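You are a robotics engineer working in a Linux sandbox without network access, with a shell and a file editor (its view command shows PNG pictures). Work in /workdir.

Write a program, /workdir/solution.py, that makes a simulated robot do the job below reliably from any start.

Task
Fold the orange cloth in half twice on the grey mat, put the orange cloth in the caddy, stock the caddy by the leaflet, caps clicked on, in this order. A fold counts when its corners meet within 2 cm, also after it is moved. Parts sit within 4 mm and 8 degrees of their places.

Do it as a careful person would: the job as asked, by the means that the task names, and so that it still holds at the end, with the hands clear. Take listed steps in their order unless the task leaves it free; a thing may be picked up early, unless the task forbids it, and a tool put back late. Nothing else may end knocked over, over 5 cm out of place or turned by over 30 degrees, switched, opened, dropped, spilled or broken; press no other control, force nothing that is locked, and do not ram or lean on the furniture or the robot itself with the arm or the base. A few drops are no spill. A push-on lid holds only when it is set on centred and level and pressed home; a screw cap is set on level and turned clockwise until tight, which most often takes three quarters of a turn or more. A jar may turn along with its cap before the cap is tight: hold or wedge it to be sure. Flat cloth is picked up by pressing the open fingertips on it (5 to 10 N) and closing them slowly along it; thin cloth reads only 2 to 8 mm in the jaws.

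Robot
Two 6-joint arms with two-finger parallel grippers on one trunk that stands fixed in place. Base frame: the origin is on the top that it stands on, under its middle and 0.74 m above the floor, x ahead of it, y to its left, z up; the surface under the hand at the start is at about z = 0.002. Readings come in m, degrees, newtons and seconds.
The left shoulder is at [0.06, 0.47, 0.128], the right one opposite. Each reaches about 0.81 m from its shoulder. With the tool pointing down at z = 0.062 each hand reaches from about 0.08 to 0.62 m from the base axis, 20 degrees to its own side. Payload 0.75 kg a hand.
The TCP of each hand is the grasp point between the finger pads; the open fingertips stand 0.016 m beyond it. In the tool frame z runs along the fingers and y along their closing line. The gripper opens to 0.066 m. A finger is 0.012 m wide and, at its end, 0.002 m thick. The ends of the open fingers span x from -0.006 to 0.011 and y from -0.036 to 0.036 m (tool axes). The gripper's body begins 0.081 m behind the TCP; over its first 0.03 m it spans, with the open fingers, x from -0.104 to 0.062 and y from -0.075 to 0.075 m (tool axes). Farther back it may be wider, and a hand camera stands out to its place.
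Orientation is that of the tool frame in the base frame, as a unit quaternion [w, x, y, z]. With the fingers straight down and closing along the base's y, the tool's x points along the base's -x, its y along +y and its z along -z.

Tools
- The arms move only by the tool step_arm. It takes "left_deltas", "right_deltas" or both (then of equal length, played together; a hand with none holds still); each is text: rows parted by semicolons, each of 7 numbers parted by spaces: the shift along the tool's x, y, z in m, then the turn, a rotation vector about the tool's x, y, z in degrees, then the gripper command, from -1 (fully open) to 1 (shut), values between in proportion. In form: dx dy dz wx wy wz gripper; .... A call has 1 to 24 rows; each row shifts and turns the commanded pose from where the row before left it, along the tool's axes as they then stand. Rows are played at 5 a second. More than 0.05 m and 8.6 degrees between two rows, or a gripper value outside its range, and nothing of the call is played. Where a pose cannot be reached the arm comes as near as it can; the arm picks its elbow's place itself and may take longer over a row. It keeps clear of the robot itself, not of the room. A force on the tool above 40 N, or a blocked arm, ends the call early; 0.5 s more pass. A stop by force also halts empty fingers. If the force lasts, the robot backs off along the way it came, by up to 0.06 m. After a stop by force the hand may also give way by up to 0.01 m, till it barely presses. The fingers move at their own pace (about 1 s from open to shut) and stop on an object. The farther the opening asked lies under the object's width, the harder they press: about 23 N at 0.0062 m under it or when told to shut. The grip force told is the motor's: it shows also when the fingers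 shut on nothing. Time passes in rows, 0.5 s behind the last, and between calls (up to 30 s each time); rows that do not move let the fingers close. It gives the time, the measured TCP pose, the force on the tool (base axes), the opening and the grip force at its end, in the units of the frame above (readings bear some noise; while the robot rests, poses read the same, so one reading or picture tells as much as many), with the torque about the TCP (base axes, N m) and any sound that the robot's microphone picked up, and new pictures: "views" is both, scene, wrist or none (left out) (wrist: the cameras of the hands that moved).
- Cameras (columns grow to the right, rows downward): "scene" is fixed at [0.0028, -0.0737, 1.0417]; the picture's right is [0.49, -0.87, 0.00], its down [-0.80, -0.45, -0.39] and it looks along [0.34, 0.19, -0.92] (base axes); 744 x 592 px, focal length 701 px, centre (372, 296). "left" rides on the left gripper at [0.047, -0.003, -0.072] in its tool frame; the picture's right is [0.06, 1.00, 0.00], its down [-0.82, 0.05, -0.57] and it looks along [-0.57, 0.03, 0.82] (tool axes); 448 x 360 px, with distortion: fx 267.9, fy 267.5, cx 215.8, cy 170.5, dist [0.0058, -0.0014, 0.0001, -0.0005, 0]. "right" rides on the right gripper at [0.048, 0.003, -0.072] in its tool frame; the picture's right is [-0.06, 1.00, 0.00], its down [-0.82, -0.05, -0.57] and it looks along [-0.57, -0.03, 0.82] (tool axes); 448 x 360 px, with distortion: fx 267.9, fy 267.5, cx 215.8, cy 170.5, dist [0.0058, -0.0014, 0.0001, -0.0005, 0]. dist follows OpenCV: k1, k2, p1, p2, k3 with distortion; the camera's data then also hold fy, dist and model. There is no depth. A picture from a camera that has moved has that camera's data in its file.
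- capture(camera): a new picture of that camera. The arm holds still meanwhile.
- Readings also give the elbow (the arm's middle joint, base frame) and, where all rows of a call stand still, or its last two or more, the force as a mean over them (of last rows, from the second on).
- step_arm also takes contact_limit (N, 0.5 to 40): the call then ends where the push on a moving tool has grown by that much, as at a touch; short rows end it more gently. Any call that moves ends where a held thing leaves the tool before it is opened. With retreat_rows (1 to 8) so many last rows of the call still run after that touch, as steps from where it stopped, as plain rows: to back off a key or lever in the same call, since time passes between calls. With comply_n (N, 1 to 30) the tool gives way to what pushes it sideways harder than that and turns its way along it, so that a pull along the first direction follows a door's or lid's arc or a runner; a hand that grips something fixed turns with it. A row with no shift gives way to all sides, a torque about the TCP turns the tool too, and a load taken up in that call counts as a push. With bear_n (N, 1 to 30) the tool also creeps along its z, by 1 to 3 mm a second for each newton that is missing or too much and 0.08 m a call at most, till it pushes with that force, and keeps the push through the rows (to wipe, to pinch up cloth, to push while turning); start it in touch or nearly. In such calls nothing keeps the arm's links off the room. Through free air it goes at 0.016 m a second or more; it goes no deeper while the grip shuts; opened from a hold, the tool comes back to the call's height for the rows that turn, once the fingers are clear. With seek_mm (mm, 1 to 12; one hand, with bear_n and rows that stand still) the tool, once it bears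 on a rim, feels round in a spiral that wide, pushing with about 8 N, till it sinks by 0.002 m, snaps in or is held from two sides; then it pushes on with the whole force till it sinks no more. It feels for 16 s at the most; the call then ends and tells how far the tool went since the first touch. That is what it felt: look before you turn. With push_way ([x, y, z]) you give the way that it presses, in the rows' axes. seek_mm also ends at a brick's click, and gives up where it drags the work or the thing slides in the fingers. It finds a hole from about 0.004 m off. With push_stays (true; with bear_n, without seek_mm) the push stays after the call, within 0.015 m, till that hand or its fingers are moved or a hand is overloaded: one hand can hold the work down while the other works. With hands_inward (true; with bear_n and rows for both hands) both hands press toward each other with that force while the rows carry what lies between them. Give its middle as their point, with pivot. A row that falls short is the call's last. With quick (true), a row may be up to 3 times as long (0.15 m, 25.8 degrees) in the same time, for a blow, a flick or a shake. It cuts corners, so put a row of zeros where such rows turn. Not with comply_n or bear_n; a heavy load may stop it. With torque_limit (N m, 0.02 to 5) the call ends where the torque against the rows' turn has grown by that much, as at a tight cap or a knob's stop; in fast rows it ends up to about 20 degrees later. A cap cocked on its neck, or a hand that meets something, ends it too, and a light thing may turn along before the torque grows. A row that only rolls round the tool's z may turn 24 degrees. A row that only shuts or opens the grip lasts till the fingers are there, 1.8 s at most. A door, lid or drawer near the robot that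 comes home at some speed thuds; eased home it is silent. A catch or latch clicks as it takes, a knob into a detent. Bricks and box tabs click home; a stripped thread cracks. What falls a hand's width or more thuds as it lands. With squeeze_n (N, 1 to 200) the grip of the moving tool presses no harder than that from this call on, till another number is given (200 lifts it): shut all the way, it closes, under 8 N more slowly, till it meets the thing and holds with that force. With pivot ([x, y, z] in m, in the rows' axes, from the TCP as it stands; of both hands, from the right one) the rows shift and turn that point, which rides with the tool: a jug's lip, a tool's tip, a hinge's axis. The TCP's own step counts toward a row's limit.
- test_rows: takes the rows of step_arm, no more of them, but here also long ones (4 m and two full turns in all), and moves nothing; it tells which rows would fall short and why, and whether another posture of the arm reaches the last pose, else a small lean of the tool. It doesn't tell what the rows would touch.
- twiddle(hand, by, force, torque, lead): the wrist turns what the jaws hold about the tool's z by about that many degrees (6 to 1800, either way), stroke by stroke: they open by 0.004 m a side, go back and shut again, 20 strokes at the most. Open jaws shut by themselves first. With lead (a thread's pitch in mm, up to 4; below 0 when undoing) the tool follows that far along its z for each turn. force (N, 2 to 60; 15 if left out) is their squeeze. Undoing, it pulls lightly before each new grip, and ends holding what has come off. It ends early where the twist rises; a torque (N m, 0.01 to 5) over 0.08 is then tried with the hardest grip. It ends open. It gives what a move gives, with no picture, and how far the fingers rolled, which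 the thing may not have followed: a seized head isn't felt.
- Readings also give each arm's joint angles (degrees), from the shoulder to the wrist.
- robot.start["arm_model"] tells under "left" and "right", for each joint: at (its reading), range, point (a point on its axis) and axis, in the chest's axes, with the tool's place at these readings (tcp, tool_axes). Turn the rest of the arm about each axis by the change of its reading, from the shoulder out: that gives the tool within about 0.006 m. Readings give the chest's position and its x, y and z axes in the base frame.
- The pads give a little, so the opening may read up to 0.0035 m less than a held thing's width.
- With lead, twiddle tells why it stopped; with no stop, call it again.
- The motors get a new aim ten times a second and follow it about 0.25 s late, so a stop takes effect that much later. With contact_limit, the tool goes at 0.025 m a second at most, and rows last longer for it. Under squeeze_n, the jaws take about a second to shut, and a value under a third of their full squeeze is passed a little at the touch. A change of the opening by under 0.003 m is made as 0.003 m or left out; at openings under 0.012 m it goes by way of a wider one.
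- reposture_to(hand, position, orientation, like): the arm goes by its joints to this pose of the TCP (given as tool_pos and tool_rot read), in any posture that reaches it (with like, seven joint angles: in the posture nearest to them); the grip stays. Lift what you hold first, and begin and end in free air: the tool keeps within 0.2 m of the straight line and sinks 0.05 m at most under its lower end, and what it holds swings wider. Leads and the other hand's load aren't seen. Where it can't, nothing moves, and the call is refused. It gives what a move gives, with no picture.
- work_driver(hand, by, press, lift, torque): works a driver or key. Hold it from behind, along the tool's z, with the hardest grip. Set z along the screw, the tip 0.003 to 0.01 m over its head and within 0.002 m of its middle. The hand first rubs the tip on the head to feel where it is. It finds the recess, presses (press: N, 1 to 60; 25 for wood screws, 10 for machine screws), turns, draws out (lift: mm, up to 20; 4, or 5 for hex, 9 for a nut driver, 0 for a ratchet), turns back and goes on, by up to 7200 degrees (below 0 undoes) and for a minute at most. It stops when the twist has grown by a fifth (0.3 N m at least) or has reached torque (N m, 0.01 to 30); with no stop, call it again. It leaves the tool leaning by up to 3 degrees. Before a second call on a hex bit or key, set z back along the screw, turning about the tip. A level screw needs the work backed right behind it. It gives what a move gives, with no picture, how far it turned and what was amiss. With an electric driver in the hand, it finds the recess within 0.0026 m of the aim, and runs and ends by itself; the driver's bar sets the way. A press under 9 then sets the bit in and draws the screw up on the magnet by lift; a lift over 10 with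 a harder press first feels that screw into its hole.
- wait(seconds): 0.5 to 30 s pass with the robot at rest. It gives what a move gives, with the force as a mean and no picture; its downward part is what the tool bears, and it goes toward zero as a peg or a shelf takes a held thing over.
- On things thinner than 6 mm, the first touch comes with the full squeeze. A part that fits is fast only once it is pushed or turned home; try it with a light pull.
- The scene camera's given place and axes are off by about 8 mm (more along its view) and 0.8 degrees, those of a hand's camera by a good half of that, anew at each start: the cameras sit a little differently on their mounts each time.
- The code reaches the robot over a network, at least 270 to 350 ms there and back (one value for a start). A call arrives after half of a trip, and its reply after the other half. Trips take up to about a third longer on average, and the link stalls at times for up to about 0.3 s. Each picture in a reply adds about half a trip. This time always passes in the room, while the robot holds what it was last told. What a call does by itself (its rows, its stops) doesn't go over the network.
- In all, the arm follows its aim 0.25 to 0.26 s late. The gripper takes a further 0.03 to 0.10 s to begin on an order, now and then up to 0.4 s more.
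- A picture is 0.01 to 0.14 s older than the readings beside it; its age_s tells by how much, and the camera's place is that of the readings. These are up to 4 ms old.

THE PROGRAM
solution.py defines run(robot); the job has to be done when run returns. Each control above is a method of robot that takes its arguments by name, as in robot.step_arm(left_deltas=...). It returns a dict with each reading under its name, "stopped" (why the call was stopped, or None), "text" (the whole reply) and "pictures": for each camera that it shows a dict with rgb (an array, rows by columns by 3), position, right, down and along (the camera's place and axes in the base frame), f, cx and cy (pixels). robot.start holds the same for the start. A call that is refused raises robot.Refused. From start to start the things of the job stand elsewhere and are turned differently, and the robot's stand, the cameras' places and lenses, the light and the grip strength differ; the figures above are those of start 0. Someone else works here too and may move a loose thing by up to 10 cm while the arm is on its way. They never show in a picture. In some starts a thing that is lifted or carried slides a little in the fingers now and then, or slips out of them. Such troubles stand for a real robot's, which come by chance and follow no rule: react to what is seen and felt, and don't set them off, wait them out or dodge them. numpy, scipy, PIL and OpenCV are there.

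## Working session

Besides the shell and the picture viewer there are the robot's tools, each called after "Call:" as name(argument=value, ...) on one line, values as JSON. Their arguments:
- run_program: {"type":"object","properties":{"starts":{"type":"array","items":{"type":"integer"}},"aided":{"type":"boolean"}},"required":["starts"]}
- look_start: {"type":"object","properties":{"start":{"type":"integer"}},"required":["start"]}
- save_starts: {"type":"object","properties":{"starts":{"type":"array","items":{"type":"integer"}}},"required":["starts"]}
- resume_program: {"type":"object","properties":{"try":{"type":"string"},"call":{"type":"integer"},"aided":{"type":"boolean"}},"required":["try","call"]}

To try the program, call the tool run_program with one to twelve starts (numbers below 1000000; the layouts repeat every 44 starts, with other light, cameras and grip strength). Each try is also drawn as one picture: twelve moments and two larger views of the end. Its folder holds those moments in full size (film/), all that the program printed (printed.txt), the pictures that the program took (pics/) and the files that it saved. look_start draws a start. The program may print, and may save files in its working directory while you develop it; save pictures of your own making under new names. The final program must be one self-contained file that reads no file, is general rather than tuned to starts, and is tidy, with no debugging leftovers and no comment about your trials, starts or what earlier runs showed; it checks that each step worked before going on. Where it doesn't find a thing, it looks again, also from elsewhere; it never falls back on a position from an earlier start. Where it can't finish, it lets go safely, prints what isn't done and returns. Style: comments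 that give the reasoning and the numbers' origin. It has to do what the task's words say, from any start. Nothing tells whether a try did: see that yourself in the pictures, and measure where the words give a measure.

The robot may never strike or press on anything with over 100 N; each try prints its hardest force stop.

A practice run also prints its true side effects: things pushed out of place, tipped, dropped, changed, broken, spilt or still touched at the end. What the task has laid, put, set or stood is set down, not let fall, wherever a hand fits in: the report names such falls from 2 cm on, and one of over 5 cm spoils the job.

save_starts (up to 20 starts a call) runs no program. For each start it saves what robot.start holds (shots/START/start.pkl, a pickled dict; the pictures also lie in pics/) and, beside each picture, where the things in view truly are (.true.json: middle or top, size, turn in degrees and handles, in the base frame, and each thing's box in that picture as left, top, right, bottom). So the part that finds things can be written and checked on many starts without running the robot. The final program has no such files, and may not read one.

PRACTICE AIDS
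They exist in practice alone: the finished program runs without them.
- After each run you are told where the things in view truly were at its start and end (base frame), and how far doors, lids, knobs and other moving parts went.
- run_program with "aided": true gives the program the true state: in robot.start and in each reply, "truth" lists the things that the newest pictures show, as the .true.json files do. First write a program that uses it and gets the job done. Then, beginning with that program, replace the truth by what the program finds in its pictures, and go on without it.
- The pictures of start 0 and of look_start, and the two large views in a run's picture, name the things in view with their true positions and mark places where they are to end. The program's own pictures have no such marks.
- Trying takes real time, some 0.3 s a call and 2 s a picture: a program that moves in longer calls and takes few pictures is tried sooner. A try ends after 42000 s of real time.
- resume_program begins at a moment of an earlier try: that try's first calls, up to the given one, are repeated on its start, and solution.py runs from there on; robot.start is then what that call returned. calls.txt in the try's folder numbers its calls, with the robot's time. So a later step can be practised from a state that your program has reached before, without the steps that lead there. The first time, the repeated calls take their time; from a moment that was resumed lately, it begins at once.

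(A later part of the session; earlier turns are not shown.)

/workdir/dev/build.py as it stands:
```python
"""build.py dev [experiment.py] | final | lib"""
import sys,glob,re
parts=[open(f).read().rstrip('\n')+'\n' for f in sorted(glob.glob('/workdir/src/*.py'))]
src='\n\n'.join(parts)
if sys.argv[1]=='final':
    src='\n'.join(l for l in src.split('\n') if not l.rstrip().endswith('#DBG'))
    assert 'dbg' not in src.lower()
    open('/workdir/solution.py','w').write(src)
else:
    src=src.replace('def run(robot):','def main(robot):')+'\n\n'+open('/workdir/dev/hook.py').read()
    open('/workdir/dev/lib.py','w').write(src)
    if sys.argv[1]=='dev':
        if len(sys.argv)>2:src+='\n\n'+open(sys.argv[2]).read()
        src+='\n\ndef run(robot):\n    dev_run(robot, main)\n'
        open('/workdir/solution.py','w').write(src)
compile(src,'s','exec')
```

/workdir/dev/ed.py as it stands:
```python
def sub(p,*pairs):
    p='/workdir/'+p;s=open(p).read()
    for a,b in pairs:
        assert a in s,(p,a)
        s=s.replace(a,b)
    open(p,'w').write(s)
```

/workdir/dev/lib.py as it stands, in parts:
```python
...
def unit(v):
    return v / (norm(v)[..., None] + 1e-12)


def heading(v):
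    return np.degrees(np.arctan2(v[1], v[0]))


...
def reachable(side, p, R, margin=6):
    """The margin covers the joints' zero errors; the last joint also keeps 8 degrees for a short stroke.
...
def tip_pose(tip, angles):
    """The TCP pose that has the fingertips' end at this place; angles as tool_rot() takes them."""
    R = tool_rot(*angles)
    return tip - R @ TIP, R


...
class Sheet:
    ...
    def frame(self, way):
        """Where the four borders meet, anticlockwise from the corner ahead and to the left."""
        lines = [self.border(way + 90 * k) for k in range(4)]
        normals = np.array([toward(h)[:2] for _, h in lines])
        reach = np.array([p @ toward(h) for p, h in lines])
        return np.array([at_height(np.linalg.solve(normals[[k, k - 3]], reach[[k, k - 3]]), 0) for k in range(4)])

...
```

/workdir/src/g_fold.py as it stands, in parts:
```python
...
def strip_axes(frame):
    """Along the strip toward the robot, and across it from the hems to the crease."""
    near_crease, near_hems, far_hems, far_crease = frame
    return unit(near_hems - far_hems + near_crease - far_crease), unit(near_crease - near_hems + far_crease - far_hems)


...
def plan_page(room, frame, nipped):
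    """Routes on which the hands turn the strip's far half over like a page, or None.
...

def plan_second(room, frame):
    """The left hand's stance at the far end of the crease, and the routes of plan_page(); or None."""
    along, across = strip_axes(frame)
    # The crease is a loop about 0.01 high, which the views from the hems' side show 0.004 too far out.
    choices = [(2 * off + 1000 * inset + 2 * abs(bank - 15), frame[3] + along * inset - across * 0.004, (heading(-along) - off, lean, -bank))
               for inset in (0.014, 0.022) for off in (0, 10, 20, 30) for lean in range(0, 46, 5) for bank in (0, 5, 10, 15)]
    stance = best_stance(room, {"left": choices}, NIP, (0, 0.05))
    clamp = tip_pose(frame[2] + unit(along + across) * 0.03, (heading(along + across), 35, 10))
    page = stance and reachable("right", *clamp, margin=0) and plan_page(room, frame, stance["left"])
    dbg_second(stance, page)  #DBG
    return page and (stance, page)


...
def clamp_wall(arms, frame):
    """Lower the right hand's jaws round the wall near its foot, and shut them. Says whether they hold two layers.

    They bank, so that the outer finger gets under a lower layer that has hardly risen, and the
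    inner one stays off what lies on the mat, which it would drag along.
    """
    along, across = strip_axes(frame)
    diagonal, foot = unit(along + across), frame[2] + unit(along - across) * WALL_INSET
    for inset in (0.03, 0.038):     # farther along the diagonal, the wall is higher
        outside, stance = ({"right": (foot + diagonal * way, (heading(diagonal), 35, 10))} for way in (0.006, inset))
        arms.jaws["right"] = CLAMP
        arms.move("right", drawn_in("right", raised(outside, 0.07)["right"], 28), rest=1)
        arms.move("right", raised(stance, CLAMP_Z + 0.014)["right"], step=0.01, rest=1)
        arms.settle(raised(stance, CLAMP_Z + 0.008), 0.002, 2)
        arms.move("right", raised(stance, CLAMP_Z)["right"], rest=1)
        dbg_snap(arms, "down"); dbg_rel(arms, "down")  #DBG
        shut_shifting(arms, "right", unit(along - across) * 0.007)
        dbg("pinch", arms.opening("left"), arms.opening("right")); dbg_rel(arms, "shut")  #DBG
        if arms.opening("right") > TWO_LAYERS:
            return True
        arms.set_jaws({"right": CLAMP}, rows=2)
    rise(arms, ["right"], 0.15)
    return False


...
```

```bash
cd /workdir && cat src/d_room.py src/g_cloth.py
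```

```text
# ---------------------------------------------------------------------------------------------
# Keeping clear of things
# ---------------------------------------------------------------------------------------------


def box_points(low, high, spacing=0.014):
    ticks = [np.linspace(a, b, 2 + int((b - a) / spacing)) for a, b in zip(low, high)]
    grid = np.stack(np.meshgrid(*ticks), -1).reshape(-1, 3)
    return grid[((grid == low) | (grid == high)).any(1)]


def box_distance(points, low, high):
    beyond = np.maximum(low - points, points - high)
    return norm(np.maximum(beyond, 0)) + np.minimum(beyond.max(-1), 0)


def post_distance(points, foot, radius, height):
    """Distance from an upright cylinder."""
    out, up = norm(points[..., :2] - foot[:2]) - radius, points[..., 2] - foot[2] - height
    return np.hypot(np.maximum(out, 0), np.maximum(up, 0)) + np.minimum(np.maximum(out, up), 0)


# Pictures show the gripper's body as a cross within its stated box: the fingers' rail, a housing
# on a stalk, the camera opposite it, and the wrist behind them (tool frame).
HAND_BOXES = np.array([[[-0.035, -0.075, -0.125], [0.035, 0.075, -0.081]],
                       [[-0.106, -0.027, -0.145], [-0.035, 0.027, -0.081]],
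                       [[0.035, -0.013, -0.1], [0.064, 0.013, -0.065]],
                       [[-0.038, -0.038, -0.24], [0.038, 0.038, -0.125]]])
BODY_POINTS = np.vstack([box_points(*box) for box in HAND_BOXES])
FOREARM_RADIUS = 0.045
BASE_POSTS = ((0.115, 0.065), (0.05, 0.19))      # (radius, height) round an arm's base that test_rows keeps the hand out of
BENCH_END = 0.72    # to the left of the mat's middle, in pictures


def finger_points(opening):
    """Points round both fingers, which widen from their ends as finger_lines() tells."""
    back = np.linspace(0, 0.09, 16)[:, None, None]
    across, out = np.linspace(0, 1, 5)[:, None], np.linspace(0, 1, 3)
    x = (0.0074 + 0.18 * back) * across + np.maximum(-0.0028 - 0.363 * back, -0.033) * (1 - across)
    y = opening / 2 + np.minimum(0.002 + 0.511 * back, 0.042) * out
    finger = np.stack(np.broadcast_arrays(x, y, TIP[2] - back), -1).reshape(-1, 3)
    return np.vstack([finger, finger * [1, -1, 1]])


def forearm_points(side, pose):
    elbow, wrist = forward(side, inverse(side, *pose))[2][2:4]
    return np.linspace(elbow, wrist, 9)


def hands_gap(poses):
    """The room between the two hands and their forearms."""
    gaps = []
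    for side, other in itertools.permutations(poses):
        (p, R), (q, S) = poses[side], poses[other]
        for points, radius in ((p + BODY_POINTS[::2] @ R.T, 0), (forearm_points(side, (p, R)), FOREARM_RADIUS)):
            gaps += [box_distance((points - q) @ S, *box).min() - radius for box in HAND_BOXES]
    left, right = (forearm_points(side, poses[side]) for side in SHOULDER)
    return min(*gaps, norm(left[:, None] - right).min() - 2 * FOREARM_RADIUS)


class Room:
    """What stands on the table."""

    def __init__(self, world):
        self.world = world
        self.feet, self.stocked = {}, {}    # of the parts: on the table, and in the caddy's frame
        self.misses = []                    # (part, place) of grasps that came to nothing

    def parts(self):
        return {**self.feet, **{name: self.world.point("caddy", own) for name, own in self.stocked.items()}}

    def trust(self, name, place):
        """What a likeness here is worth: shade can pass for a dark cap, so each miss halves it."""
        return 0.5 ** sum(other == name and norm((place - at)[:2]) < 0.015 for other, at in self.misses)

    def on_table(self, p):
        """Whether a part can stand here: on the bench, beside the caddy, short of the leaflet, within reach."""
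        mat = self.world.pose("mat")[0]
        return (box_distance(self.world.own("caddy", p), BLOCK[0], TRAY[1]) > 0.003
                and -0.08 < p[0] < mat[0] + 0.21 and p[1] < mat[1] + BENCH_END
                and 0.09 < norm((p - SHOULDER["left"])[:2]) < 0.68 and norm(p[:2]) > 0.055)

    def distance(self, points, skip=()):
        # The leaflet leans back by 36 degrees from about the mat's far edge, on the caddy's side.
        mat = self.world.pose("mat")[0]
        leaflet = np.maximum((mat[0] + 0.168 - points[:, 0]) * 0.81 + points[:, 2] * 0.59,
                             mat[1] + 0.21 - points[:, 1])
        # Past the bench's end lies another workplace, with things up to 0.15 high.
        neighbour = np.maximum(mat[1] + BENCH_END + 0.04 - points[:, 1], points[:, 2] - 0.155)
        found = [leaflet, neighbour, mat[0] + 0.36 - points[:, 0], post_distance(points, np.zeros(3), 0.045, 1)]
        found += [post_distance(points, at_height(shoulder, 0), *post) for shoulder in SHOULDER.values() for post in BASE_POSTS]
        own = self.world.own("caddy", points)
        inside_tray = (TRAY_HALF - np.abs(own - TRAY_MIDDLE)[:, :2]).min(1)
        found += [box_distance(own, *BLOCK), np.maximum(box_distance(own, *TRAY), inside_tray)]
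        for name, foot in self.parts().items():
            if name not in skip:
                found += [post_distance(points, foot, *post) for post in PARTS[name].posts]
        return np.min(found, 0)

    def clearance(self, pose, opening, skip=()):
        """The least room round the hand. The table counts only for what is not a finger."""
        p, R = pose
        body, fingers = p + BODY_POINTS @ R.T, p + finger_points(opening) @ R.T
        return min(body[:, 2].min(), self.distance(np.vstack([body, fingers]), skip).min())


def tip_pose(tip, angles):
    """The TCP pose that has the fingertips' end at this place; angles as tool_rot() takes them."""
    R = tool_rot(*angles)
    return tip - R @ TIP, R


def strain(side, pose):
    """A cost, in the measure of degrees of tilt, that grows as the elbow straightens."""
    return 3 * max(0, 62 - inverse(side, *pose)[2]) if reachable(side, *pose) else np.inf


def wrist_roll(side, place):
    return inverse(side, *tip_pose(*place))[5]


def stances(room, side, choices, opening, rises=(0,), skip=(), most=30):
    """The usable ones among (cost, fingertip place, angles), best first, also when so much higher."""
    rated = [(cost + np.hypot(*angles[1:]) + max(strain(side, tip_pose(tip + UP * h, angles)) for h in rises),
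              tip, angles) for cost, tip, angles in choices]
    usable = []
    for cost, tip, angles in sorted(rated, key=lambda choice: choice[0]):
        if cost == np.inf or len(usable) == most:
            break
        clear = min(room.clearance(tip_pose(tip + UP * h, angles), opening, skip) for h in rises)
        if clear > 0.008:
            usable.append((cost + 3000 * max(0, 0.022 - clear), tip, angles))
    return sorted(usable, key=lambda choice: choice[0])


def good_stances(room, choices, opening, rises=(0,)):
    """For one hand or two that leave each other room: {side: (fingertip place, angles)}, best first.

    There is one for each way round that the wrists can be rolled.
    """
    each = [[(cost, place, wrist_roll(side, place) > 0)
             for cost, *place in stances(room, side, options, opening, rises, most=60)]
            for side, options in choices.items()]
    given = set()
    for together in sorted(itertools.product(*each), key=lambda pair: sum(choice[0] for choice in pair)):
        _, places, rolls = zip(*together)
        poses = {side: tip_pose(*place) for side, place in zip(choices, places)}
        if rolls not in given and (len(poses) == 1 or hands_gap(poses) > 0.02):
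            given.add(rolls)
            yield dict(zip(choices, places))


def best_stance(room, choices, opening, rises=(0,)):
    return next(good_stances(room, choices, opening, rises), None)


def drawn_in(side, pose, elbow):
    """The pose, or one nearer to the shoulder that leaves the elbow bent to this angle."""
    p, R = pose
    while inverse(side, p, R)[2] < elbow:
        p = p + 0.003 * unit(at_height(SHOULDER[side] - p, 0))
    return p, R


def aloft(side, pose):
    """The pose lifted to the safe height. That must neither overstretch the arm nor roll the wrist past its end."""
    p, R = drawn_in(side, (at_height(pose[0], max(pose[0][2], SAFE_Z)), pose[1]), 42)
    before, after = inverse(side, *pose)[5], inverse(side, p, R)[5]
    roll = before + wrap(after - before)
    return p, R @ rot_z(np.clip(roll, -168, 168) - roll)


def travel(arms, goals, look=False):
    """Up to the safe height, across and down. A hand that would be in the way is parked first."""
    def routes(ends):
        return {side: [aloft(side, arms.pose(side)), aloft(side, end), end] for side, end in ends.items()}

    def roomy(ends):
        ways = {side: [arms.pose(side)] * 9 for side in SHOULDER}
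        ways.update({side: between(side, *route[:2], np.linspace(0.2, 1, 8)) + route[2:]
                     for side, route in routes(ends).items()})
        return all(hands_gap(dict(zip(ways, poses))) > 0.015 for poses in zip(*ways.values()))

    # A straight elbow may bend backward till the arm is blocked. From there it can go by its joints
    # to a pose that is too near to be reached that way.
    for _ in range(3):
        for side in arms.straight():
            arms.reposture(side, drawn_in(side, aloft(side, arms.pose(side)), 90))
        if not roomy(goals):
            arms.move_all(routes(PARKED))
        arrived = arms.move_all(routes(goals), look=look)
        if not arms.straight():
            break
    return arrived
# ---------------------------------------------------------------------------------------------
# Handling the cloth
# ---------------------------------------------------------------------------------------------

PINCH = 0.032       # a narrower pinch raises too low a pleat to hold
NIP = 0.026         # wide enough to straddle a crease
WIDE_NIP = 0.05     # and the corner of a packet
FOLD_WAY = 84       # about the heading that the first crease faces; both hands then reach both of its ends
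# Shut fingers read less than 0.0005 when empty, 0.0012 on one layer and 0.002 or more on two.
ONE_LAYER, TWO_LAYERS = 0.001, 0.0018
LEANS = range(-30, 46, 5)
BANKS = (0, -15, 15, -30, 30, -45, 45)


def raised(stance, z):
    """Poses with the lowest corner of the fingertips, which are 0.01 wide, at this height."""
    return {side: tip_pose(at_height(tip, z + 0.005 * abs(np.sin(np.radians(angles[1])))), angles)
            for side, (tip, angles) in stance.items()}


def one_step(poses):
    return {side: [pose] for side, pose in poses.items()}


def shifted(arms, side, shift):
    p, R = arms.pose(side)
    return p + shift, R


def rise(arms, sides, height=0.05):
    return arms.move_all({side: [shifted(arms, side, UP * 0.02), shifted(arms, side, UP * height)]
                          for side in sides}, step=0.012)


def downward(arms, side, force=5):
    """The options with which a call presses straight down; 5 N take hold of cloth."""
    return {"bear_n": force, "push_way": (-arms.pose(side)[1][2]).round(4).tolist()}


def lower(arms, stance, top):
    """Bring the fingertips to just over the cloth; the arms are too stiff to go further unfelt."""
    arms.move_all(one_step(raised(stance, top + 0.012)), step=0.01, rest=1)
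    arms.settle(raised(stance, top + 0.008), 0.0015)
    arms.move_all(one_step(raised(stance, top + 0.004)), rest=1)


def come_down(arms, sheet, stance, opening, top=CLOTH_Z, at_hems=False):
    """Lower the hands after a close look. Gives the stance as that mends it, or None if they are not over the cloth.

    Only hands at a flat hem are mended: the camera looks aslant, and so misplaces what is raised.
    """
    arms.jaws.update(dict.fromkeys(stance, opening))
    travel(arms, raised(stance, top + 0.05), look=True)
    mended = {}
    for side, (tip, angles) in stance.items():
        view = arms.view(side)
        shift = sheet.shift_in(view, tip) if at_hems else 0
        if shift is None or norm((arms.tip(side) - tip)[:2]) > 0.03 or not sheet.still_in(view, tip):
            dbg("## GONE")  #DBG
            return None
        mended[side] = tip + shift, angles
    lower(arms, mended, top)
    return mended


def rub(arms, side, place, opening, force, shift=None):
    """Press the fingertips on the cloth, draw them along if there is a shift, and lift them off."""
    arms.jaws[side] = opening
    arms.move(side, raised({side: place}, 0.045)[side])
    lower(arms, {side: place}, 0.008)
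    arms.play({side: [(arms.joints(side), opening)] * 7}, **downward(arms, side, force))
    if shift is not None:
        track = arms.track({side: [shifted(arms, side, shift)]}, 0.003)[side]
        arms.play({side: track + track[-1:] * 2}, **downward(arms, side, force))
    rise(arms, [side])


def holds_cloth(arms, side):
    return arms.opening(side) > ONE_LAYER


def pinch(arms, side, place, inward, top, least):
    """Press and shut the lowered fingers. If they read less than least, the edge has slid out and they try further in."""
    (tip, angles), opening = place, arms.jaws[side]
    for attempt in range(3):
        if attempt:
            arms.jaws[side] = opening
            rise(arms, [side], 0.025)
            lower(arms, {side: (tip + toward(inward) * 0.003 * attempt, angles)}, top)
        arms.play({side: [(arms.joints(side), opening)] * 5}, squeeze_n=200, **downward(arms, side))
        # Under a limit to their squeeze the jaws shut within the one row.
        arms.play({side: [(arms.joints(side), 0)]}, squeeze_n=20, **downward(arms, side))
        dbg("pinch", side, arms.opening(side))  #DBG
        if arms.opening(side) > least:
            break


def shut_shifting(arms, side, shift, **options):
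    """Shut the jaws while the hand shifts. It starts a row ahead, as the arm follows later than the jaws."""
    rows = int((arms.jaws[side] + 0.002) / 0.0072) + 1
    track = arms.track({side: [shifted(arms, side, shift)]}, norm(shift) / rows)[side]
    openings = np.linspace(arms.jaws[side], 0.013, len(track))
    arms.play({side: [(joints, opening) for (joints, _), opening in zip(track, openings)]}, squeeze_n=200, **options)
    arms.play({side: [(arms.joints(side), 0)]}, squeeze_n=20, **options)


def nip(arms, side, inward, force=3):
    """Take a crease that the lowered fingers straddle. Says whether they hold it.

    The hand goes inward as the jaws close, so the finger on the cloth stays put and drags no layer
    over another.
    """
    arms.play({side: [(arms.joints(side), arms.jaws[side])] * 5}, squeeze_n=200, **downward(arms, side, force))
    shut_shifting(arms, side, inward * (arms.jaws[side] / 2 + 0.001), **downward(arms, side, force))
    return holds_cloth(arms, side)


def lift(arms, stance):
    """Lift the pinched cloth a little. Says whether all hands hold it; if not, all let go."""
    if all(holds_cloth(arms, side) for side in stance):
        arms.move_all(one_step(raised(stance, 0.04)), step=0.008, tied=True)
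        if all(holds_cloth(arms, side) for side in stance):
            return True
    dbg("## MISS", [arms.opening(side) for side in stance])  #DBG
    arms.move_all(one_step(raised(stance, 0.014)), step=0.008, tied=True)
    let_go(arms, stance)
    return False


def take(arms, sheet, stance, opening, top=CLOTH_Z, at_hems=False):
    """Come down, pinch and lift. Says whether all hands hold the cloth."""
    stance = come_down(arms, sheet, stance, opening, top, at_hems)
    if not stance:
        return False
    for side, place in stance.items():
        # For a fold it takes a whole pleat; on half of one the cloth hangs askew.
        pinch(arms, side, place, heading(sheet.middle - place[0]), top, TWO_LAYERS if at_hems else ONE_LAYER)
    return lift(arms, stance)


def let_go(arms, sides, opening=0.026):
    arms.set_jaws(dict.fromkeys(sides, opening), rows=2)
    rise(arms, sides)


def swung(before, after):
    """Routes from stance to stance. Two hands go round their middle, which keeps the cloth taut."""
    steps = np.linspace(0, 1, 7)
    routes = {side: between(side, tip_pose(*before[side]), tip_pose(*after[side]), steps) for side in after}
    if len(routes) == 2:
        tips = [np.array([p + R @ TIP for p, R in routes[side]]) for side in SHOULDER]
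        lines = tips[0] - tips[1]
        slack = (np.linspace(norm(lines[0]), norm(lines[-1]), len(steps)) - norm(lines))[:, None] * unit(lines)
        for side, sign in zip(SHOULDER, (1, -1)):
            routes[side] = [(p + sign * gap / 2, R) for (p, R), gap in zip(routes[side], slack)]
    return {side: route[1:] for side, route in routes.items()}


def lay(arms, plan, opening=0.026):
    """Follow a plan of plan_laying() and let go. If one hand loses the cloth, the other lays it down."""
    paces = [(0.015, 2), (0.015, 4)] + [(0.012, 0)] * (len(plan) - 4) + [(0.006, 1)]   # the rests calm its swing
    for k, (step, rest) in enumerate(paces, 1):
        routes = swung(plan[1], plan[2]) if k == 2 else {side: [tip_pose(*place)] for side, place in plan[k].items()}
        if not (arms.move_all(routes, step=step, rest=rest, tied=True)
                or arms.move_all({side: route[-1:] for side, route in routes.items()}, step=step, rest=rest, tied=True)):
            dbg("## STOP", arms.reply["stopped"])  #DBG
            break
        dbg_leg(arms, k)  #DBG
    dbg("laid with", [arms.opening(side) for side in plan[0]], [arms.reply[side + "_contact_force"] for side in plan[0]])  #DBG
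    let_go(arms, plan[0], opening)


def corner_choices(corner, along, across):
    """Pinches at a corner with the pleat along one edge, so that it sends no wave into the cloth."""
    tip = corner + toward(along) * 0.009 + toward(across) * (PINCH / 2 + 0.004)
    return [(2 * abs(off), tip, (along + flip + off, lean, 0))
            for flip in (0, 180) for off in range(-48, 49, 8) for lean in LEANS]


def edge_choices(edge, inward):
    """Pinches whose pleat runs inward from an edge."""
    return [(3 * abs(off), edge + toward(inward) * 0.01, (inward + flip + off, lean, 0))
            for flip in (0, 180) for off in (0, -6, 6, -12, 12) for lean in LEANS]


def carried(room, before, tips, yaws):
    """The next stance: at these places, at about these yaws and tilted as need be.

    No wrist may pass the end of its range: it would roll back the long way and wring the cloth.
    """
    choices = {}
    for side, (_, (yaw, *tilt)) in before.items():
        roll = wrist_roll(side, before[side]) - (yaws[side] - yaw)
        places = [(2 * abs(off) + np.hypot(lean - tilt[0], bank - tilt[1]), tips[side], (yaws[side] + off, lean, bank))
                  for off in (0, -12, 12, -24, 24) for lean in LEANS for bank in {tilt[1], *BANKS}]
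        choices[side] = [choice for choice in places if abs(wrist_roll(side, choice[1:]) - roll) < 130]
    return best_stance(room, choices, 0)


def glide(length, drag):
    """Stops (way still to go, height) that brush a hanging cloth's hem on the mat and lay it down.

    The hands go further than they sink, by drag, which sweeps the hem back and pulls it straight.
    """
    return [(length + drag, length + 0.02), (length - 0.025, length - 0.03), (0.012, 0.03), (0, 0.014)]


def plan_laying(room, choices, opening, ends, turns, way, stops):
    """Stances that pinch the cloth, lift it straight up, turn it and go along way to the ends, or None."""
    for stance in good_stances(room, choices, opening, (0, 0.05)):
        yaws = {side: angles[0] for side, (_, angles) in stance.items()}
        legs = [({side: at_height(tip, stops[0][1]) for side, (tip, _) in stance.items()}, yaws)]
        legs += [({side: at_height(end - toward(way) * back, z) for side, end in ends.items()},
                  {side: yaws[side] + turns[side] for side in stance}) for back, z in stops]
        plan = [stance]
        for tips, turned in legs:
            plan.append(plan[-1] and carried(room, plan[-1], tips, turned))
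        dbg_plan(plan)  #DBG
        if plan[-1]:
            return plan
    return None
```

```bash
cd /workdir && cat src/h_stock.py src/i_run.py; cat dev/t21.py
```

```text
# ---------------------------------------------------------------------------------------------
# Stocking the caddy
# ---------------------------------------------------------------------------------------------

HAND = "left"       # the parts and the caddy stand on its side
# The leaflet's steps after the cloth: (part, socket, what it goes on, its foot's height on that).
LEAFLET = (("bottle", 0, None, 0), ("blue cap", 0, "bottle", 0.072), ("blower", 1, None, 0),
           ("tube", 2, None, 0), ("black cap", 2, "tube", 0.068),
           ("pot", 3, None, 0), ("lid", 3, "pot", 0.036))
PADS = np.array([0.0, 0.0, 0.009])    # where the pads meet a part, in the tool frame


class Mishap(Exception):
    """The hand has lost its part or has met something."""


def left_view(arms, room, load=None):
    """The hand's picture, with a note of where parts cover it."""
    view = arms.view(HAND)
    view.covered = covers(view, room, room.feet)
    if load:
        view.covered |= load.part.cover(view, load.pose(view.tool))
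    view.covered = grow(view.covered, 3)
    return view


def left_views(arms, room, poses, load=None):
    views = []
    for pose in poses:
        travel(arms, {HAND: pose}, look=True)
        views.append(left_view(arms, room, load))
    return views


def note_parts(room, views, names):
    """Find these parts anew, the striking ones first."""
    for name in names:
        room.feet.pop(name, None)
    for name in (name for name in PARTS if name in names):
        foot = find_part(room, name, views)
        if foot is not None:
            room.feet[name] = foot


def find_loose(arms, room, views):
    """Find all loose parts in these views; for what stays missing, look from other sides."""
    loose = [name for name in PARTS if name not in room.stocked]
    note_parts(room, views, loose)
    missing = [name for name in loose if name not in room.feet]
    if missing:
        views = views + left_views(arms, room, ELSEWHERE)
        note_parts(room, views, missing)
    dbg("found", {n: (f[:2] * 1e3).round().astype(int).tolist() for n, f in room.feet.items()})  #DBG
    return views


def look_round(arms, room):
    arms.jaws[HAND] = FULL_OPENING
    return find_loose(arms, room, seek_caddy(arms, room))


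def seek_caddy(arms, room, load=None):
    views = []
    for poses in ([pair[HAND] for pair in SURVEY], ELSEWHERE):
        views += left_views(arms, room, poses, load)
        if caddy_in_place(room.world, views) or find_caddy(room.world, views):
            return views
    raise Trouble("the caddy was not found")


def best_yaw(room, tip, opening, skip, wanted=0):
    """The turn of the upright hand that leaves it most room, as far as that matters."""
    outward = heading(tip - SHOULDER[HAND])

    def cost(turn):
        poses = [tip_pose(at_height(tip, z), (outward + turn, 0, 0)) for z in (tip[2], SAFE_Z)]
        return (abs(turn - wanted) / 20 + 3000 * max(0, 0.02 - room.clearance(poses[0], opening, skip))
                + max(strain(HAND, pose) for pose in poses))
    return outward + min(range(-150, 151, 10), key=cost)


def holds(arms, part):
    # The pads give by up to 0.0035 and the rubber bulb by some more.
    return arms.opening(HAND) > 2 * part.radius - 0.009


class Load:
    """A part in the fingers. own is its pose in the tool frame, with x toward the camera."""

    def __init__(self, arms, name, foot):
        self.arms, self.name, self.part, self.origin = arms, name, PARTS[name], foot
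        p, R = arms.pose(HAND)
        self.own = R.T @ (foot - p) * [1, 0, 1], np.diag([1.0, -1.0, -1.0])
        self.grasped = self.own[0][0]

    def check(self):
        if not holds(self.arms, self.part):
            raise Mishap

    def pose(self, tool):
        return tool[0] + tool[1] @ self.own[0], tool[1] @ self.own[1]

    def height_over(self, place):
        return self.pose(self.arms.pose(HAND))[0][2] - place[2]

    def mend(self, tool, foot):
        """Take up where the foot was seen. The grasp explains 2 mm; for more it has swung on the pads."""
        own = (foot - tool[0]) @ tool[1]
        swing = own[0] - np.clip(own[0], self.grasped - 0.002, self.grasped + 0.002)
        self.own = own, rot_y(np.degrees(swing / (own - PADS)[2])) @ np.diag([1.0, -1.0, -1.0])

    def tool_for(self, foot, yaw):
        """The tool pose that has the part upright with its foot here."""
        R = tool_rot(yaw)
        R = rot(np.degrees(np.cross(R @ self.own[1][:, 2], UP))) @ R
        return foot - R @ self.own[0], R


def descend(arms, pose, heights):
    """Down to the pose by stages. Each mends the last one's miss without turning a joint back."""
    return all(arms.move(HAND, (pose[0] + UP * h, pose[1]), step=0.012, rest=1) for h in heights)


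def confirm(room, name, view):
    """The foot of a part as this view has it, if it stands about where it is expected, or None."""
    part, free, expected = PARTS[name], [unhidden(view, room, name)], room.parts()[name]
    pose = part.fit([view], upright(expected), STANDING, free)
    dbg("see", name, ((pose[0] - expected) * 1e3).round(1), np.round(part.likeness([view], pose, free)[0], 2)); dbg_part(view, [(name, pose)], "over " + name)  #DBG
    if part.likeness([view], pose, free)[0] > 0.4:
        return at_height(pose[0], expected[2])
    room.misses.append((name, expected))
    return None


def pick_up(arms, room, name):
    """Take hold of a standing part from above. Gives its Load, or None if it has to be sought."""
    part = PARTS[name]
    opening = min(2 * part.radius + 0.018, FULL_OPENING)

    def over(height, back=0.0):
        return tip_pose(room.feet[name] - toward(yaw) * back + UP * height, (yaw, 0, 0))

    # Things get moved, so it and the tall parts round it are looked at before the hand goes down.
    yaw = best_yaw(room, room.feet[name] + UP * part.grip, opening, (name,))
    arms.jaws[HAND] = FULL_OPENING
    view, = left_views(arms, room, [over(0.18, 0.04)])
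    for other in ("blower", "tube", "pot", "bottle"):
        found = find_part(room, other, [view]) if other in room.feet else None
        if found is not None and norm(found - room.feet[other]) > 0.015:
            return None
    found = confirm(room, name, view)
    if found is None:
        return None
    room.feet[name], arms.jaws[HAND] = found, opening
    if not arms.move(HAND, over(0.15), over(part.height + 0.012), look=True):
        return None
    found = confirm(room, name, arms.view(HAND))
    if found is None:
        return None
    room.feet[name] = found
    if not descend(arms, over(part.grip), (0.008, 0)):
        if "robot's body" in arms.reply["text"]:    # only a leaning hand fits in there
            arms.move(HAND, over(part.height + 0.012))
            stand_up(arms, room, name, upright(room.feet.pop(name)))
        return None
    arms.set_jaws({HAND: 0}, look=True, squeeze_n=part.squeeze)
    load = Load(arms, name, found)
    dbg("grip", name, arms.opening(HAND), arms.reply["left_grasp_force"], (load.own[0] * 1e3).round(1)); dbg_held(arms, load)  #DBG
    if not holds(arms, part):
        arms.set_jaws({HAND: opening})
        room.misses.append((name, found))
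        return None
    del room.feet[name]
    return load


def arc_middle(view, centre, radius, image):
    """The middle of a level circle, from the falling edge along its side toward the camera, or None."""
    outward = np.array([toward(heading(view.at - centre) + a) for a in range(-64, 65, 8)])
    for span in (7, 4, 3):
        points = centre + radius * outward
        i, found, _ = view.find_edges(points, np.cross(UP, outward), outward, image, span, 0.25)
        if len(i) < 11:
            return None
        beyond = norm(view.on_plane(found, centre[2]) - centre) - radius
        fit = least_squares(lambda shift: outward[i, :2] @ shift - beyond, [0, 0], loss="cauchy", f_scale=3e-4)
        centre = centre + [*fit.x, 0]
    return centre


def take_aim(arms, room, load, own, rim, skip, turn):
    """Bring a part over its place. Gives that place as the arm has to aim at it and the hand's yaw."""
    world, part = room.world, load.part
    for _ in range(3):
        yaw = best_yaw(room, world.point("caddy", own) + UP * (part.grip + 0.008), 2 * part.radius + 0.01, skip, turn)
        p, R = load.tool_for(world.point("caddy", own), yaw)
        view, = left_views(arms, room, [(at_height(p, SAFE_Z), R)], load)
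        load.check()
        if caddy_in_place(world, [view]):
            break
        seek_caddy(arms, room, load)
    else:
        raise Trouble("the caddy does not stay in its place")
    p, R = load.tool_for(world.point("caddy", own), yaw)
    arms.move(HAND, (at_height(p, SAFE_Z), R), (p + UP * (rim + 0.018), R), look=True)
    load.check()
    view = left_view(arms, room, load)
    caddy_in_place(world, [view], CLOSE)
    return view.for_arm(world.point("caddy", own)), yaw


def feel_about(arms, load, aim, yaw, count, pitch):
    """Tool poses for so many tries round the aim, each with the part lifted clear over it first.

    The play of a fit is finer than the arm's aim. The tries follow a sunflower's spiral.
    """
    for k in range(count):
        p, R = load.tool_for(aim + pitch * np.sqrt(k) * toward(137.5 * k), yaw)
        height = load.height_over(aim)
        if k:
            arms.push(HAND, shifted(arms, HAND, UP * 0.005), rows=2)
        arms.move(HAND, (p + UP * (height + (0.003 if k else -0.002)), R), rest=1)
        load.check()
        yield p, R


def sink(arms, load, aim, pose, heights):
    """Lower a part by stages for as long as it follows, so that it meets a rim with a few N only."""
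    for height in heights:
        way = load.height_over(aim) - height
        if way > 0.002:
            arms.push(HAND, (pose[0] + UP * height, pose[1]), rows=2 + int(way / 0.006))
            dbg_at(arms, load, aim)  #DBG
        if load.height_over(aim) > height + 0.0025:
            return False
    return True


def set_in(arms, room, load, socket, aim, yaw, pitch):
    """One try at lowering a part into its socket, which leaves it half a mm of play all round."""
    # Held a little away from the camera, the foot leaves a dark gap to the socket's rim that shows where both are.
    for back in (0.002, 0.005):
        p, R = load.tool_for(aim + toward(yaw) * back, yaw)
        arms.move(HAND, (p + UP * (SOCKET_DEPTH + 0.012), R), (p + UP * (SOCKET_DEPTH + 0.006), R), step=0.006, look=True)
        load.check()
        view = arms.view(HAND)
        mouth, foot = room.world.point("caddy", SOCKETS[socket]), load.pose(view.tool)[0]
        level = np.exp(view.light)
        level /= np.median(level[view.teal()])
        seen = arc_middle(view, mouth, SOCKET_RADII[socket], -level), arc_middle(view, foot, load.part.profile[0, 1], level)
        dbg("gap", [None if a is None else ((a - b) @ R * 1e3)[:2].round(1).tolist() for a, b in zip(seen, (mouth, foot))]); dbg_held(arms, load, SOCKETS[socket])  #DBG
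        if all(middle is not None for middle in seen):
            aim = view.for_arm(seen[0] - UP * SOCKET_DEPTH)
            load.mend(view.tool, seen[1])
            break
    for p, R in feel_about(arms, load, aim, yaw, 5, pitch):
        if sink(arms, load, aim, (p, R), SOCKET_DEPTH - np.array([0.003, 0.007])):
            arms.push(HAND, (p, R), 3)
            dbg_at(arms, load, aim, 3)  #DBG
            # A part that has slid down between the fingers meets the floor that much sooner.
            if load.height_over(aim) < 0.008:
                return True
    return False


def press_on(arms, load, aim, yaw, rim, pitch):
    """One try at pressing a cap home, which is heard as a snap."""
    descend(arms, load.tool_for(aim, yaw), (rim + 0.009, rim + 0.003))
    snaps = arms.snaps
    for k, (p, R) in enumerate(feel_about(arms, load, aim, yaw, 10, pitch)):
        # Half a mm off, a cap stops on the neck's bead, 4 to 9 mm high; much force there would twist it.
        # One that has slid in the fingers only seems to stop there, so a fair push is tried now and then.
        if sink(arms, load, aim, (p, R), (max(rim - 0.005, 0.004), 0.004, 0)) or k % 3 == 2:
            for force in (8, 13, 18, 23, 28, 33):
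                short = load.height_over(aim)
                if arms.snaps > snaps or (short > 0.003 and force > 18):
                    break
                arms.push(HAND, (p + UP * short, R), force, 2)
                dbg_at(arms, load, aim, force)  #DBG
        if arms.snaps > snaps:
            return True
    return False


def put_in(arms, room, load, socket, under, seat):
    """Set a part in its socket or press a cap on. Says whether it got home."""
    part = load.part
    own = SOCKETS[socket] + UP * (seat - SOCKET_DEPTH)
    rim = PARTS[under].height - seat if under else SOCKET_DEPTH
    for pitch, turn in ((0.0007, 0), (0.001, -50)):     # another posture has other errors
        aim, yaw = take_aim(arms, room, load, own, rim, (under,), turn)
        if under:
            home = press_on(arms, load, aim, yaw, rim, pitch)
        else:
            home = set_in(arms, room, load, socket, aim, yaw, pitch)
        arms.push(HAND, arms.pose(HAND), rows=2)
        if home:
            arms.set_jaws({HAND: 2 * part.radius + 0.01}, rows=2)
            room.stocked[load.name] = own
        arms.move(HAND, shifted(arms, HAND, UP * (part.height - part.grip + 0.02)), step=0.012)
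        if home:
            return True
    return False


def put_back(arms, room, load):
    """Stand a part where it came from. A new grasp mends whatever it did in the fingers."""
    part = load.part
    opening = min(2 * part.radius + 0.018, FULL_OPENING)
    p, R = load.tool_for(load.origin, best_yaw(room, load.origin + UP * part.grip, opening, ()))
    travel(arms, {HAND: (p + UP * 0.015, R)})
    sink(arms, load, load.origin, (p, R), (0.008, 0.003, -0.002))
    arms.set_jaws({HAND: opening}, rows=4)
    room.feet[load.name] = load.origin
    arms.move(HAND, shifted(arms, HAND, UP * (part.height - part.grip + 0.02)), step=0.012)


# The hand can't lie flat on the table, so it turns a part by leaning from one side to the other. At these
# leans its camera and its housing stay 0.01 over the top; by the last 4 degrees a part rights itself.
TURN_LEANS = (48, -38)
HINGE = np.array([0.002, 0.0, 0.009])     # the point between the pads that it leans about


def hinged(point, yaw, lean):
    R = tool_rot(yaw, lean)
    return point - R @ HINGE, R


def turning_place(room, near):
    """A spot and a yaw where there is room to lean both ways with a part. It shows best on the wood."""
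    hand = np.vstack([BODY_POINTS[::3], finger_points(FULL_OPENING)[::9]])

    def off_mat(spot):
        return (np.abs(room.world.own("mat", spot)[:2]) - MAT_HALF).max()

    def cost(choice):
        spot, yaw = choice
        poses = [hinged(spot + UP * 0.01, yaw, lean) for lean in np.linspace(*TURN_LEANS, 5)]
        leaps = np.abs(np.diff([inverse(HAND, *pose) for pose in poses], axis=0))
        if leaps.max() > 45 or not all(reachable(HAND, *pose, margin=12) for pose in poses):
            return np.inf
        clear = min(room.distance(p + hand @ R.T).min() for p, R in poses)
        roomy = min(clear, 0.04) + min(room.distance(spot[None])[0], 0.09)
        return 0.1 * norm(spot - near) + 0.2 * (off_mat(spot) < 0) - roomy if clear > 0.008 else np.inf

    spots = [np.array([x, y, 0]) for x in np.arange(0.02, 0.5, 0.04) for y in np.arange(-0.08, 0.6, 0.04)]
    spots = [spot for spot in spots if room.on_table(spot) and room.on_table(spot + [0, 0.07, 0])
             and min(room.distance(spot[None])[0], abs(off_mat(spot))) > 0.035]
    choice = min(itertools.product(spots, range(0, 360, 30)), key=cost, default=None)
    if choice is None or cost(choice) == np.inf:
        raise Trouble("there is no room to stand a fallen part up")
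    return choice


def stand_up(arms, room, name, pose):
    """Take a part to a roomy spot, and stand it up if it lies on its side or stands on its head. Gives that spot."""
    part, axis = PARTS[name], pose[1][:, 2]
    loose = min(2 * part.radius + 0.014, FULL_OPENING)
    on_end, on_side = max(part.middle, 0.009), part.radius      # heights of the grip
    if abs(axis[2]) < 0.7:
        heights, yaws = (on_side, on_end), (heading(-axis), heading(axis))
    else:
        heights, yaws = (on_end,) if axis[2] > 0 else (on_end, on_side, on_end), range(0, 360, 15)
    middle = at_height(pose[0] + axis * on_end, heights[0])

    def cost(angles):
        return (abs(angles[1]) / 2 + max(strain(HAND, hinged(middle + UP * h, *angles)) for h in (0, 0.05))
                + 3000 * max(0, 0.01 - room.clearance(hinged(middle, *angles), loose)))

    yaw, lean = min(itertools.product(yaws, range(-30, 31, 10)), key=cost)
    if cost((yaw, lean)) > 150:
        raise Trouble(f"the {name} is where the hand can't take it")
    # Swinging the tips forward raises the end that points ahead.
    first, last = TURN_LEANS[::-1] if toward(yaw) @ axis > 0.5 else TURN_LEANS
    spot, spot_yaw = turning_place(room, at_height(middle, 0))
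    dbg("stand", name, len(heights), int(yaw), lean, first, spot, spot_yaw)  #DBG

    def at(height, lean):
        return hinged(spot + UP * height, spot_yaw, lean)

    def expect(done):
        if not done:
            arms.set_jaws({HAND: loose}, rows=2)
            raise Mishap

    def grip():
        expect(arms.set_jaws({HAND: 0}, squeeze_n=part.squeeze) and holds(arms, part))

    def set_down(height, lean):
        expect(descend(arms, at(height + 0.002, lean), (0.008, 0)) and holds(arms, part))
        arms.set_jaws({HAND: loose}, rows=4)

    arms.jaws[HAND] = loose
    expect(travel(arms, {HAND: hinged(middle + UP * 0.045, yaw, lean)}))
    expect(arms.move(HAND, hinged(middle, yaw, lean), step=0.005, rest=1, contact_limit=20))
    grip()
    expect(travel(arms, {HAND: at(heights[0] + 0.03, lean)}))
    set_down(heights[0], lean)
    for before, after in itertools.pairwise(heights):
        # The loosened fingers keep it from rolling away while they go round it.
        expect(arms.move(HAND, *(at(before + 0.001, angle) for angle in np.linspace(lean, first, 9)[1:]), rest=1))
        grip()
        clear = np.hypot(on_end, on_side) + 0.012
        expect(arms.move(HAND, *(at(clear, angle) for angle in np.linspace(first, last, 9)), step=0.012))
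        set_down(after, last)
        lean = last
    arms.move(HAND, shifted(arms, HAND, UP * (part.height - on_end + 0.03)), step=0.012)
    return spot


def look_closely(arms, room, place, turn):
    """Views from up to four sides, with the fingertips over all that is tall."""
    arms.jaws[HAND] = FULL_OPENING
    poses = check_poses(HAND, place + UP * 0.015, turn + np.array([-135, -45, 45, 135]), (-10,) * 4, 0.18)
    return left_views(arms, room, poses or check_poses(HAND, place, (-20, 20), (15, 15), 0.18))


def recover(arms, room, name, views, near, turn):
    """Find a part that may have fallen near this place, and leave it standing on its foot."""
    part = PARTS[name]
    room.feet.pop(name, None)
    pose = find_fallen(room, name, views, near)[1]
    place = pose and at_height(pose[0] + pose[1][:, 2] * part.middle, 0)
    for _ in range(3 if pose else 0):      # which end of a lying cap is open shows only once it stands
        score, pose = find_fallen(room, name, look_closely(arms, room, place, turn), place, [place])
        dbg("fallen", name, place, round(score, 2), pose and pose[1][:, 2], dbg_truth(SH[name]))  #DBG
        if score < 0.15 * room.trust(name, place):
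            break
        if pose[1][2, 2] > 0.7:
            room.feet[name] = at_height(pose[0], 0)
            return
        place, views = stand_up(arms, room, name, pose), []
    note_parts(room, views, [name])


def stock(arms, room, name, place):
    dbg_tag(name); dbg_save("pre" + name.replace(" ", ""), arms, feet=room.feet, stocked=room.stocked)  #DBG
    near, may_have_fallen = room.world.point("caddy", SOCKETS[0]), False
    for attempt in range(6):
        load = None
        try:
            if attempt or name not in room.feet:
                views = look_round(arms, room)
            if may_have_fallen or attempt > 1:
                recover(arms, room, name, views, at_height(near, 0), 30 * (attempt % 3 - 1))
            if name not in room.feet:
                continue
            load = pick_up(arms, room, name)
            if load and put_in(arms, room, load, *place):
                dbg_result(arms, room, name)  #DBG
                return
            if load:
                put_back(arms, room, load)
        except Mishap:
            pass
        except Exception:
            if load:
                put_back(arms, room, load)
            raise
        near, may_have_fallen = arms.tip(HAND), bool(load)
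        dbg_lost(arms, name, load)  #DBG
    raise Trouble(f"the {name} is not in its place")
# ---------------------------------------------------------------------------------------------
# The job
# ---------------------------------------------------------------------------------------------

def withdraw(arms):
    """Open both hands, which hold nothing aloft, and take them clear."""
    arms.set_jaws({side: max(0.026, min(arms.opening(side) + 0.012, FULL_OPENING)) for side in SHOULDER}, rows=2)
    travel(arms, PARKED)


def run(robot):
    arms = Arms(robot, World())
    room, to_do = Room(arms.world), ["cloth", *(step[0] for step in LEAFLET)]
    try:
        views = survey(arms)
        dbg_save("survey", arms)  #DBG
        find_loose(arms, room, [view for view in views if view.side == HAND][:len(SURVEY)])
        fold_and_stow(arms, room)
        to_do.remove("cloth")
        look_round(arms, room)
        for name, *place in LEAFLET:
            stock(arms, room, name, place)
            to_do.remove(name)
    except Exception as reason:     # whatever it is, the hands still have to let go and get clear
        dbg(traceback.format_exc())  #DBG
        print(f"Not done: {', '.join(to_do)} ({reason}).")
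    withdraw(arms)
"""Monte-Carlo of the plans on random layouts"""
import sys;sys.path.insert(0,'/workdir/dev')
from t20 import *
lib.come_down=lambda *a,**k:None
def random_layout(seed):
    g=np.random.default_rng(seed);my=g.choice([-.195,-.145,-.145,-.095,-.045])
    c=(.415,my+.345,-90)
    if seed%2:c=(g.uniform(.37,.43),my+g.uniform(.265,.34),g.choice([180,180,180,0,90])+g.uniform(-7,7))
    room=lay(my,c,[])
    for n in SH:
        while True:
            p=np.array([g.uniform(.02,.5),g.uniform(-.05,my+.65),0])
            if (box_distance(w.own('caddy',p),BLOCK[0],TRAY[1])>.04 and (np.abs(p[:2]-[.375,my])-[.188,.208]).max()>.04 and .135<norm(p[:2]-[.06,.47])<.52 and norm(p)>.097
                and not(p[0]<.17 and p[1]>.4) and all(norm(p-q)>.057 for q in room.feet.values())):break
        room.feet[n]=p
    return room,my,c,g
def check(seed):
    room,my,c,g=random_layout(seed);bad=[];arms=Arms(Fake(r),w);flat=rect(work_place(w)+[.015,0,0],-4,.279,.279)
    for way in (1,-1):
        if not tug(arms,room,flat,way):bad.append('tug%d'%way)
    OUT.clear()
    try:
        fold_first(arms,room,flat);o=[o for o in OUT if o[0]=='## way'][-1];way=o[1];near,far=np.array(o[2])*1e-3;n=len([o for o in OUT if o[0]=='theta'])
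        along,across=toward(way+90),toward(way);near=np.r_[near,0]
        for dx,dy,dw in((0,0,0),(.006,.006,3),(0,-.006,-3),(-.006,.008,0)):
            c0=near+[dx,dy,0];al,ac=toward(way+dw+90),toward(way+dw)
            if not plan_second(room,rect(c0-al*SIDE/2-ac*.072,way+dw,.144,SIDE).frame(FOLD_WAY)+UP*MAT_TOP):bad.append('second%s'%((dx,dy,dw),))
            mid=c0-al*.071-ac*.071
            try:OUT.clear();stow(arms,room,rect(mid,way+dw,.144,.144))
            except Trouble as e:bad.append('stow%s'%((dx,dy,dw),))
            corner=c0-ac*.142
            poses=(looking_at(corner+(ac-al)*0.009,heading(-al)+t,10,0.045) for t in (0,15,30,45))
            if not any(reachable('right',*p) and room.clearance(p,FULL_OPENING)>.012 for p in poses):bad.append('see%s'%((dx,dy,dw),))
    except Trouble as e:bad.append(str(e));way=n=None
    for name,socket,under,seat in LEAFLET:
        part=PARTS[name];op=min(2*part.radius+.018,FULL_OPENING);tip=room.feet[name]+UP*part.grip;yaw=best_yaw(room,tip,op,(name,));pose=tip_pose(tip,(yaw,0,0))
        cl=room.clearance(pose,op,(name,))
        if cl<.004 or not reachable('left',*pose):bad.append('pick %s %.3f %s'%(name,cl,tip[:2].round(3)))
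        del room.feet[name];own=SOCKETS[socket]+UP*(seat-SOCKET_DEPTH);tip=w.point('caddy',own)+UP*(part.grip+.008);op=2*part.radius+.01
        yaw=best_yaw(room,tip,op,(under,));pose=tip_pose(tip,(yaw,0,0));cl=room.clearance(pose,op,(under,))
        if cl<.003 or not all(reachable('left',*tip_pose(at_height(tip,z),(yaw,0,0))) for z in(tip[2],SAFE_Z)):bad.append('put %s %.3f'%(name,cl))
        room.stocked[name]=own
    print(seed,my,np.round(c,3),way,n,bad,flush=True)
if __name__=='__main__':
    for s in eval(sys.argv[1]):check(s)
```

```bash
cd /workdir && cp -r src dev/src_156 && cat > /tmp/e1.py <<'EOF'
import sys;sys.path.insert(0,'/workdir/dev')
from ed import sub
sub('src/g_fold.py',
('''def plan_second(room, frame):
''','''def clamp_angles(frame):
    """The right hand's angles at the wall, or None. Each degree off the diagonal gains it 0.002 of reach."""
    diagonal = unit(sum(strip_axes(frame)))
    options = ((heading(diagonal) - off, 35, 10) for off in (0, 3, 6, 9, 12))
    return next((angles for angles in options
                 if reachable("right", *tip_pose(frame[2] + diagonal * 0.03, angles), margin=3)), None)


def plan_second(room, frame):
'''),
('''    clamp = tip_pose(frame[2] + unit(along + across) * 0.03, (heading(along + across), 35, 10))
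    page = stance and reachable("right", *clamp, margin=0) and plan_page(room, frame, stance["left"])
''','''    page = stance and clamp_angles(frame) and plan_page(room, frame, stance["left"])
'''),
('''({"right": (foot + diagonal * way, (heading(diagonal), 35, 10))} for way in (0.006, inset))''','''({"right": (foot + diagonal * way, clamp_angles(frame))} for way in (0.006, inset))'''),
)
EOF
python /tmp/e1.py && python dev/build.py lib && cat dev/t20.py | head -60
```

```text
"""stow plans on given layouts"""
import sys,json,os,time;sys.path.insert(0,'/workdir/dev')
from t10 import *
def lay(my,c,feet):
    w.put('mat',.375,my,0);w.put('caddy',*c);room=Room(w);room.feet={n:np.array([*p,0.]) for n,p in zip(SH,feet)};return room
L20=(-.145,(.38,.16,176),[(.226,.288),(.444,.436),(.158,.289),(.235,.105),(.382,.44),(.262,.422),(.126,.128)])
if __name__=='__main__':
    room=lay(*L20);OUT.clear();lib.come_down=lambda *a,**k:None
    try:stow(Arms(Fake(r),w),room,rect(np.array([.274,-.075,0]),84,.14,.14))
    except Trouble as e:print(e)
    for o in OUT:print(*o)
```

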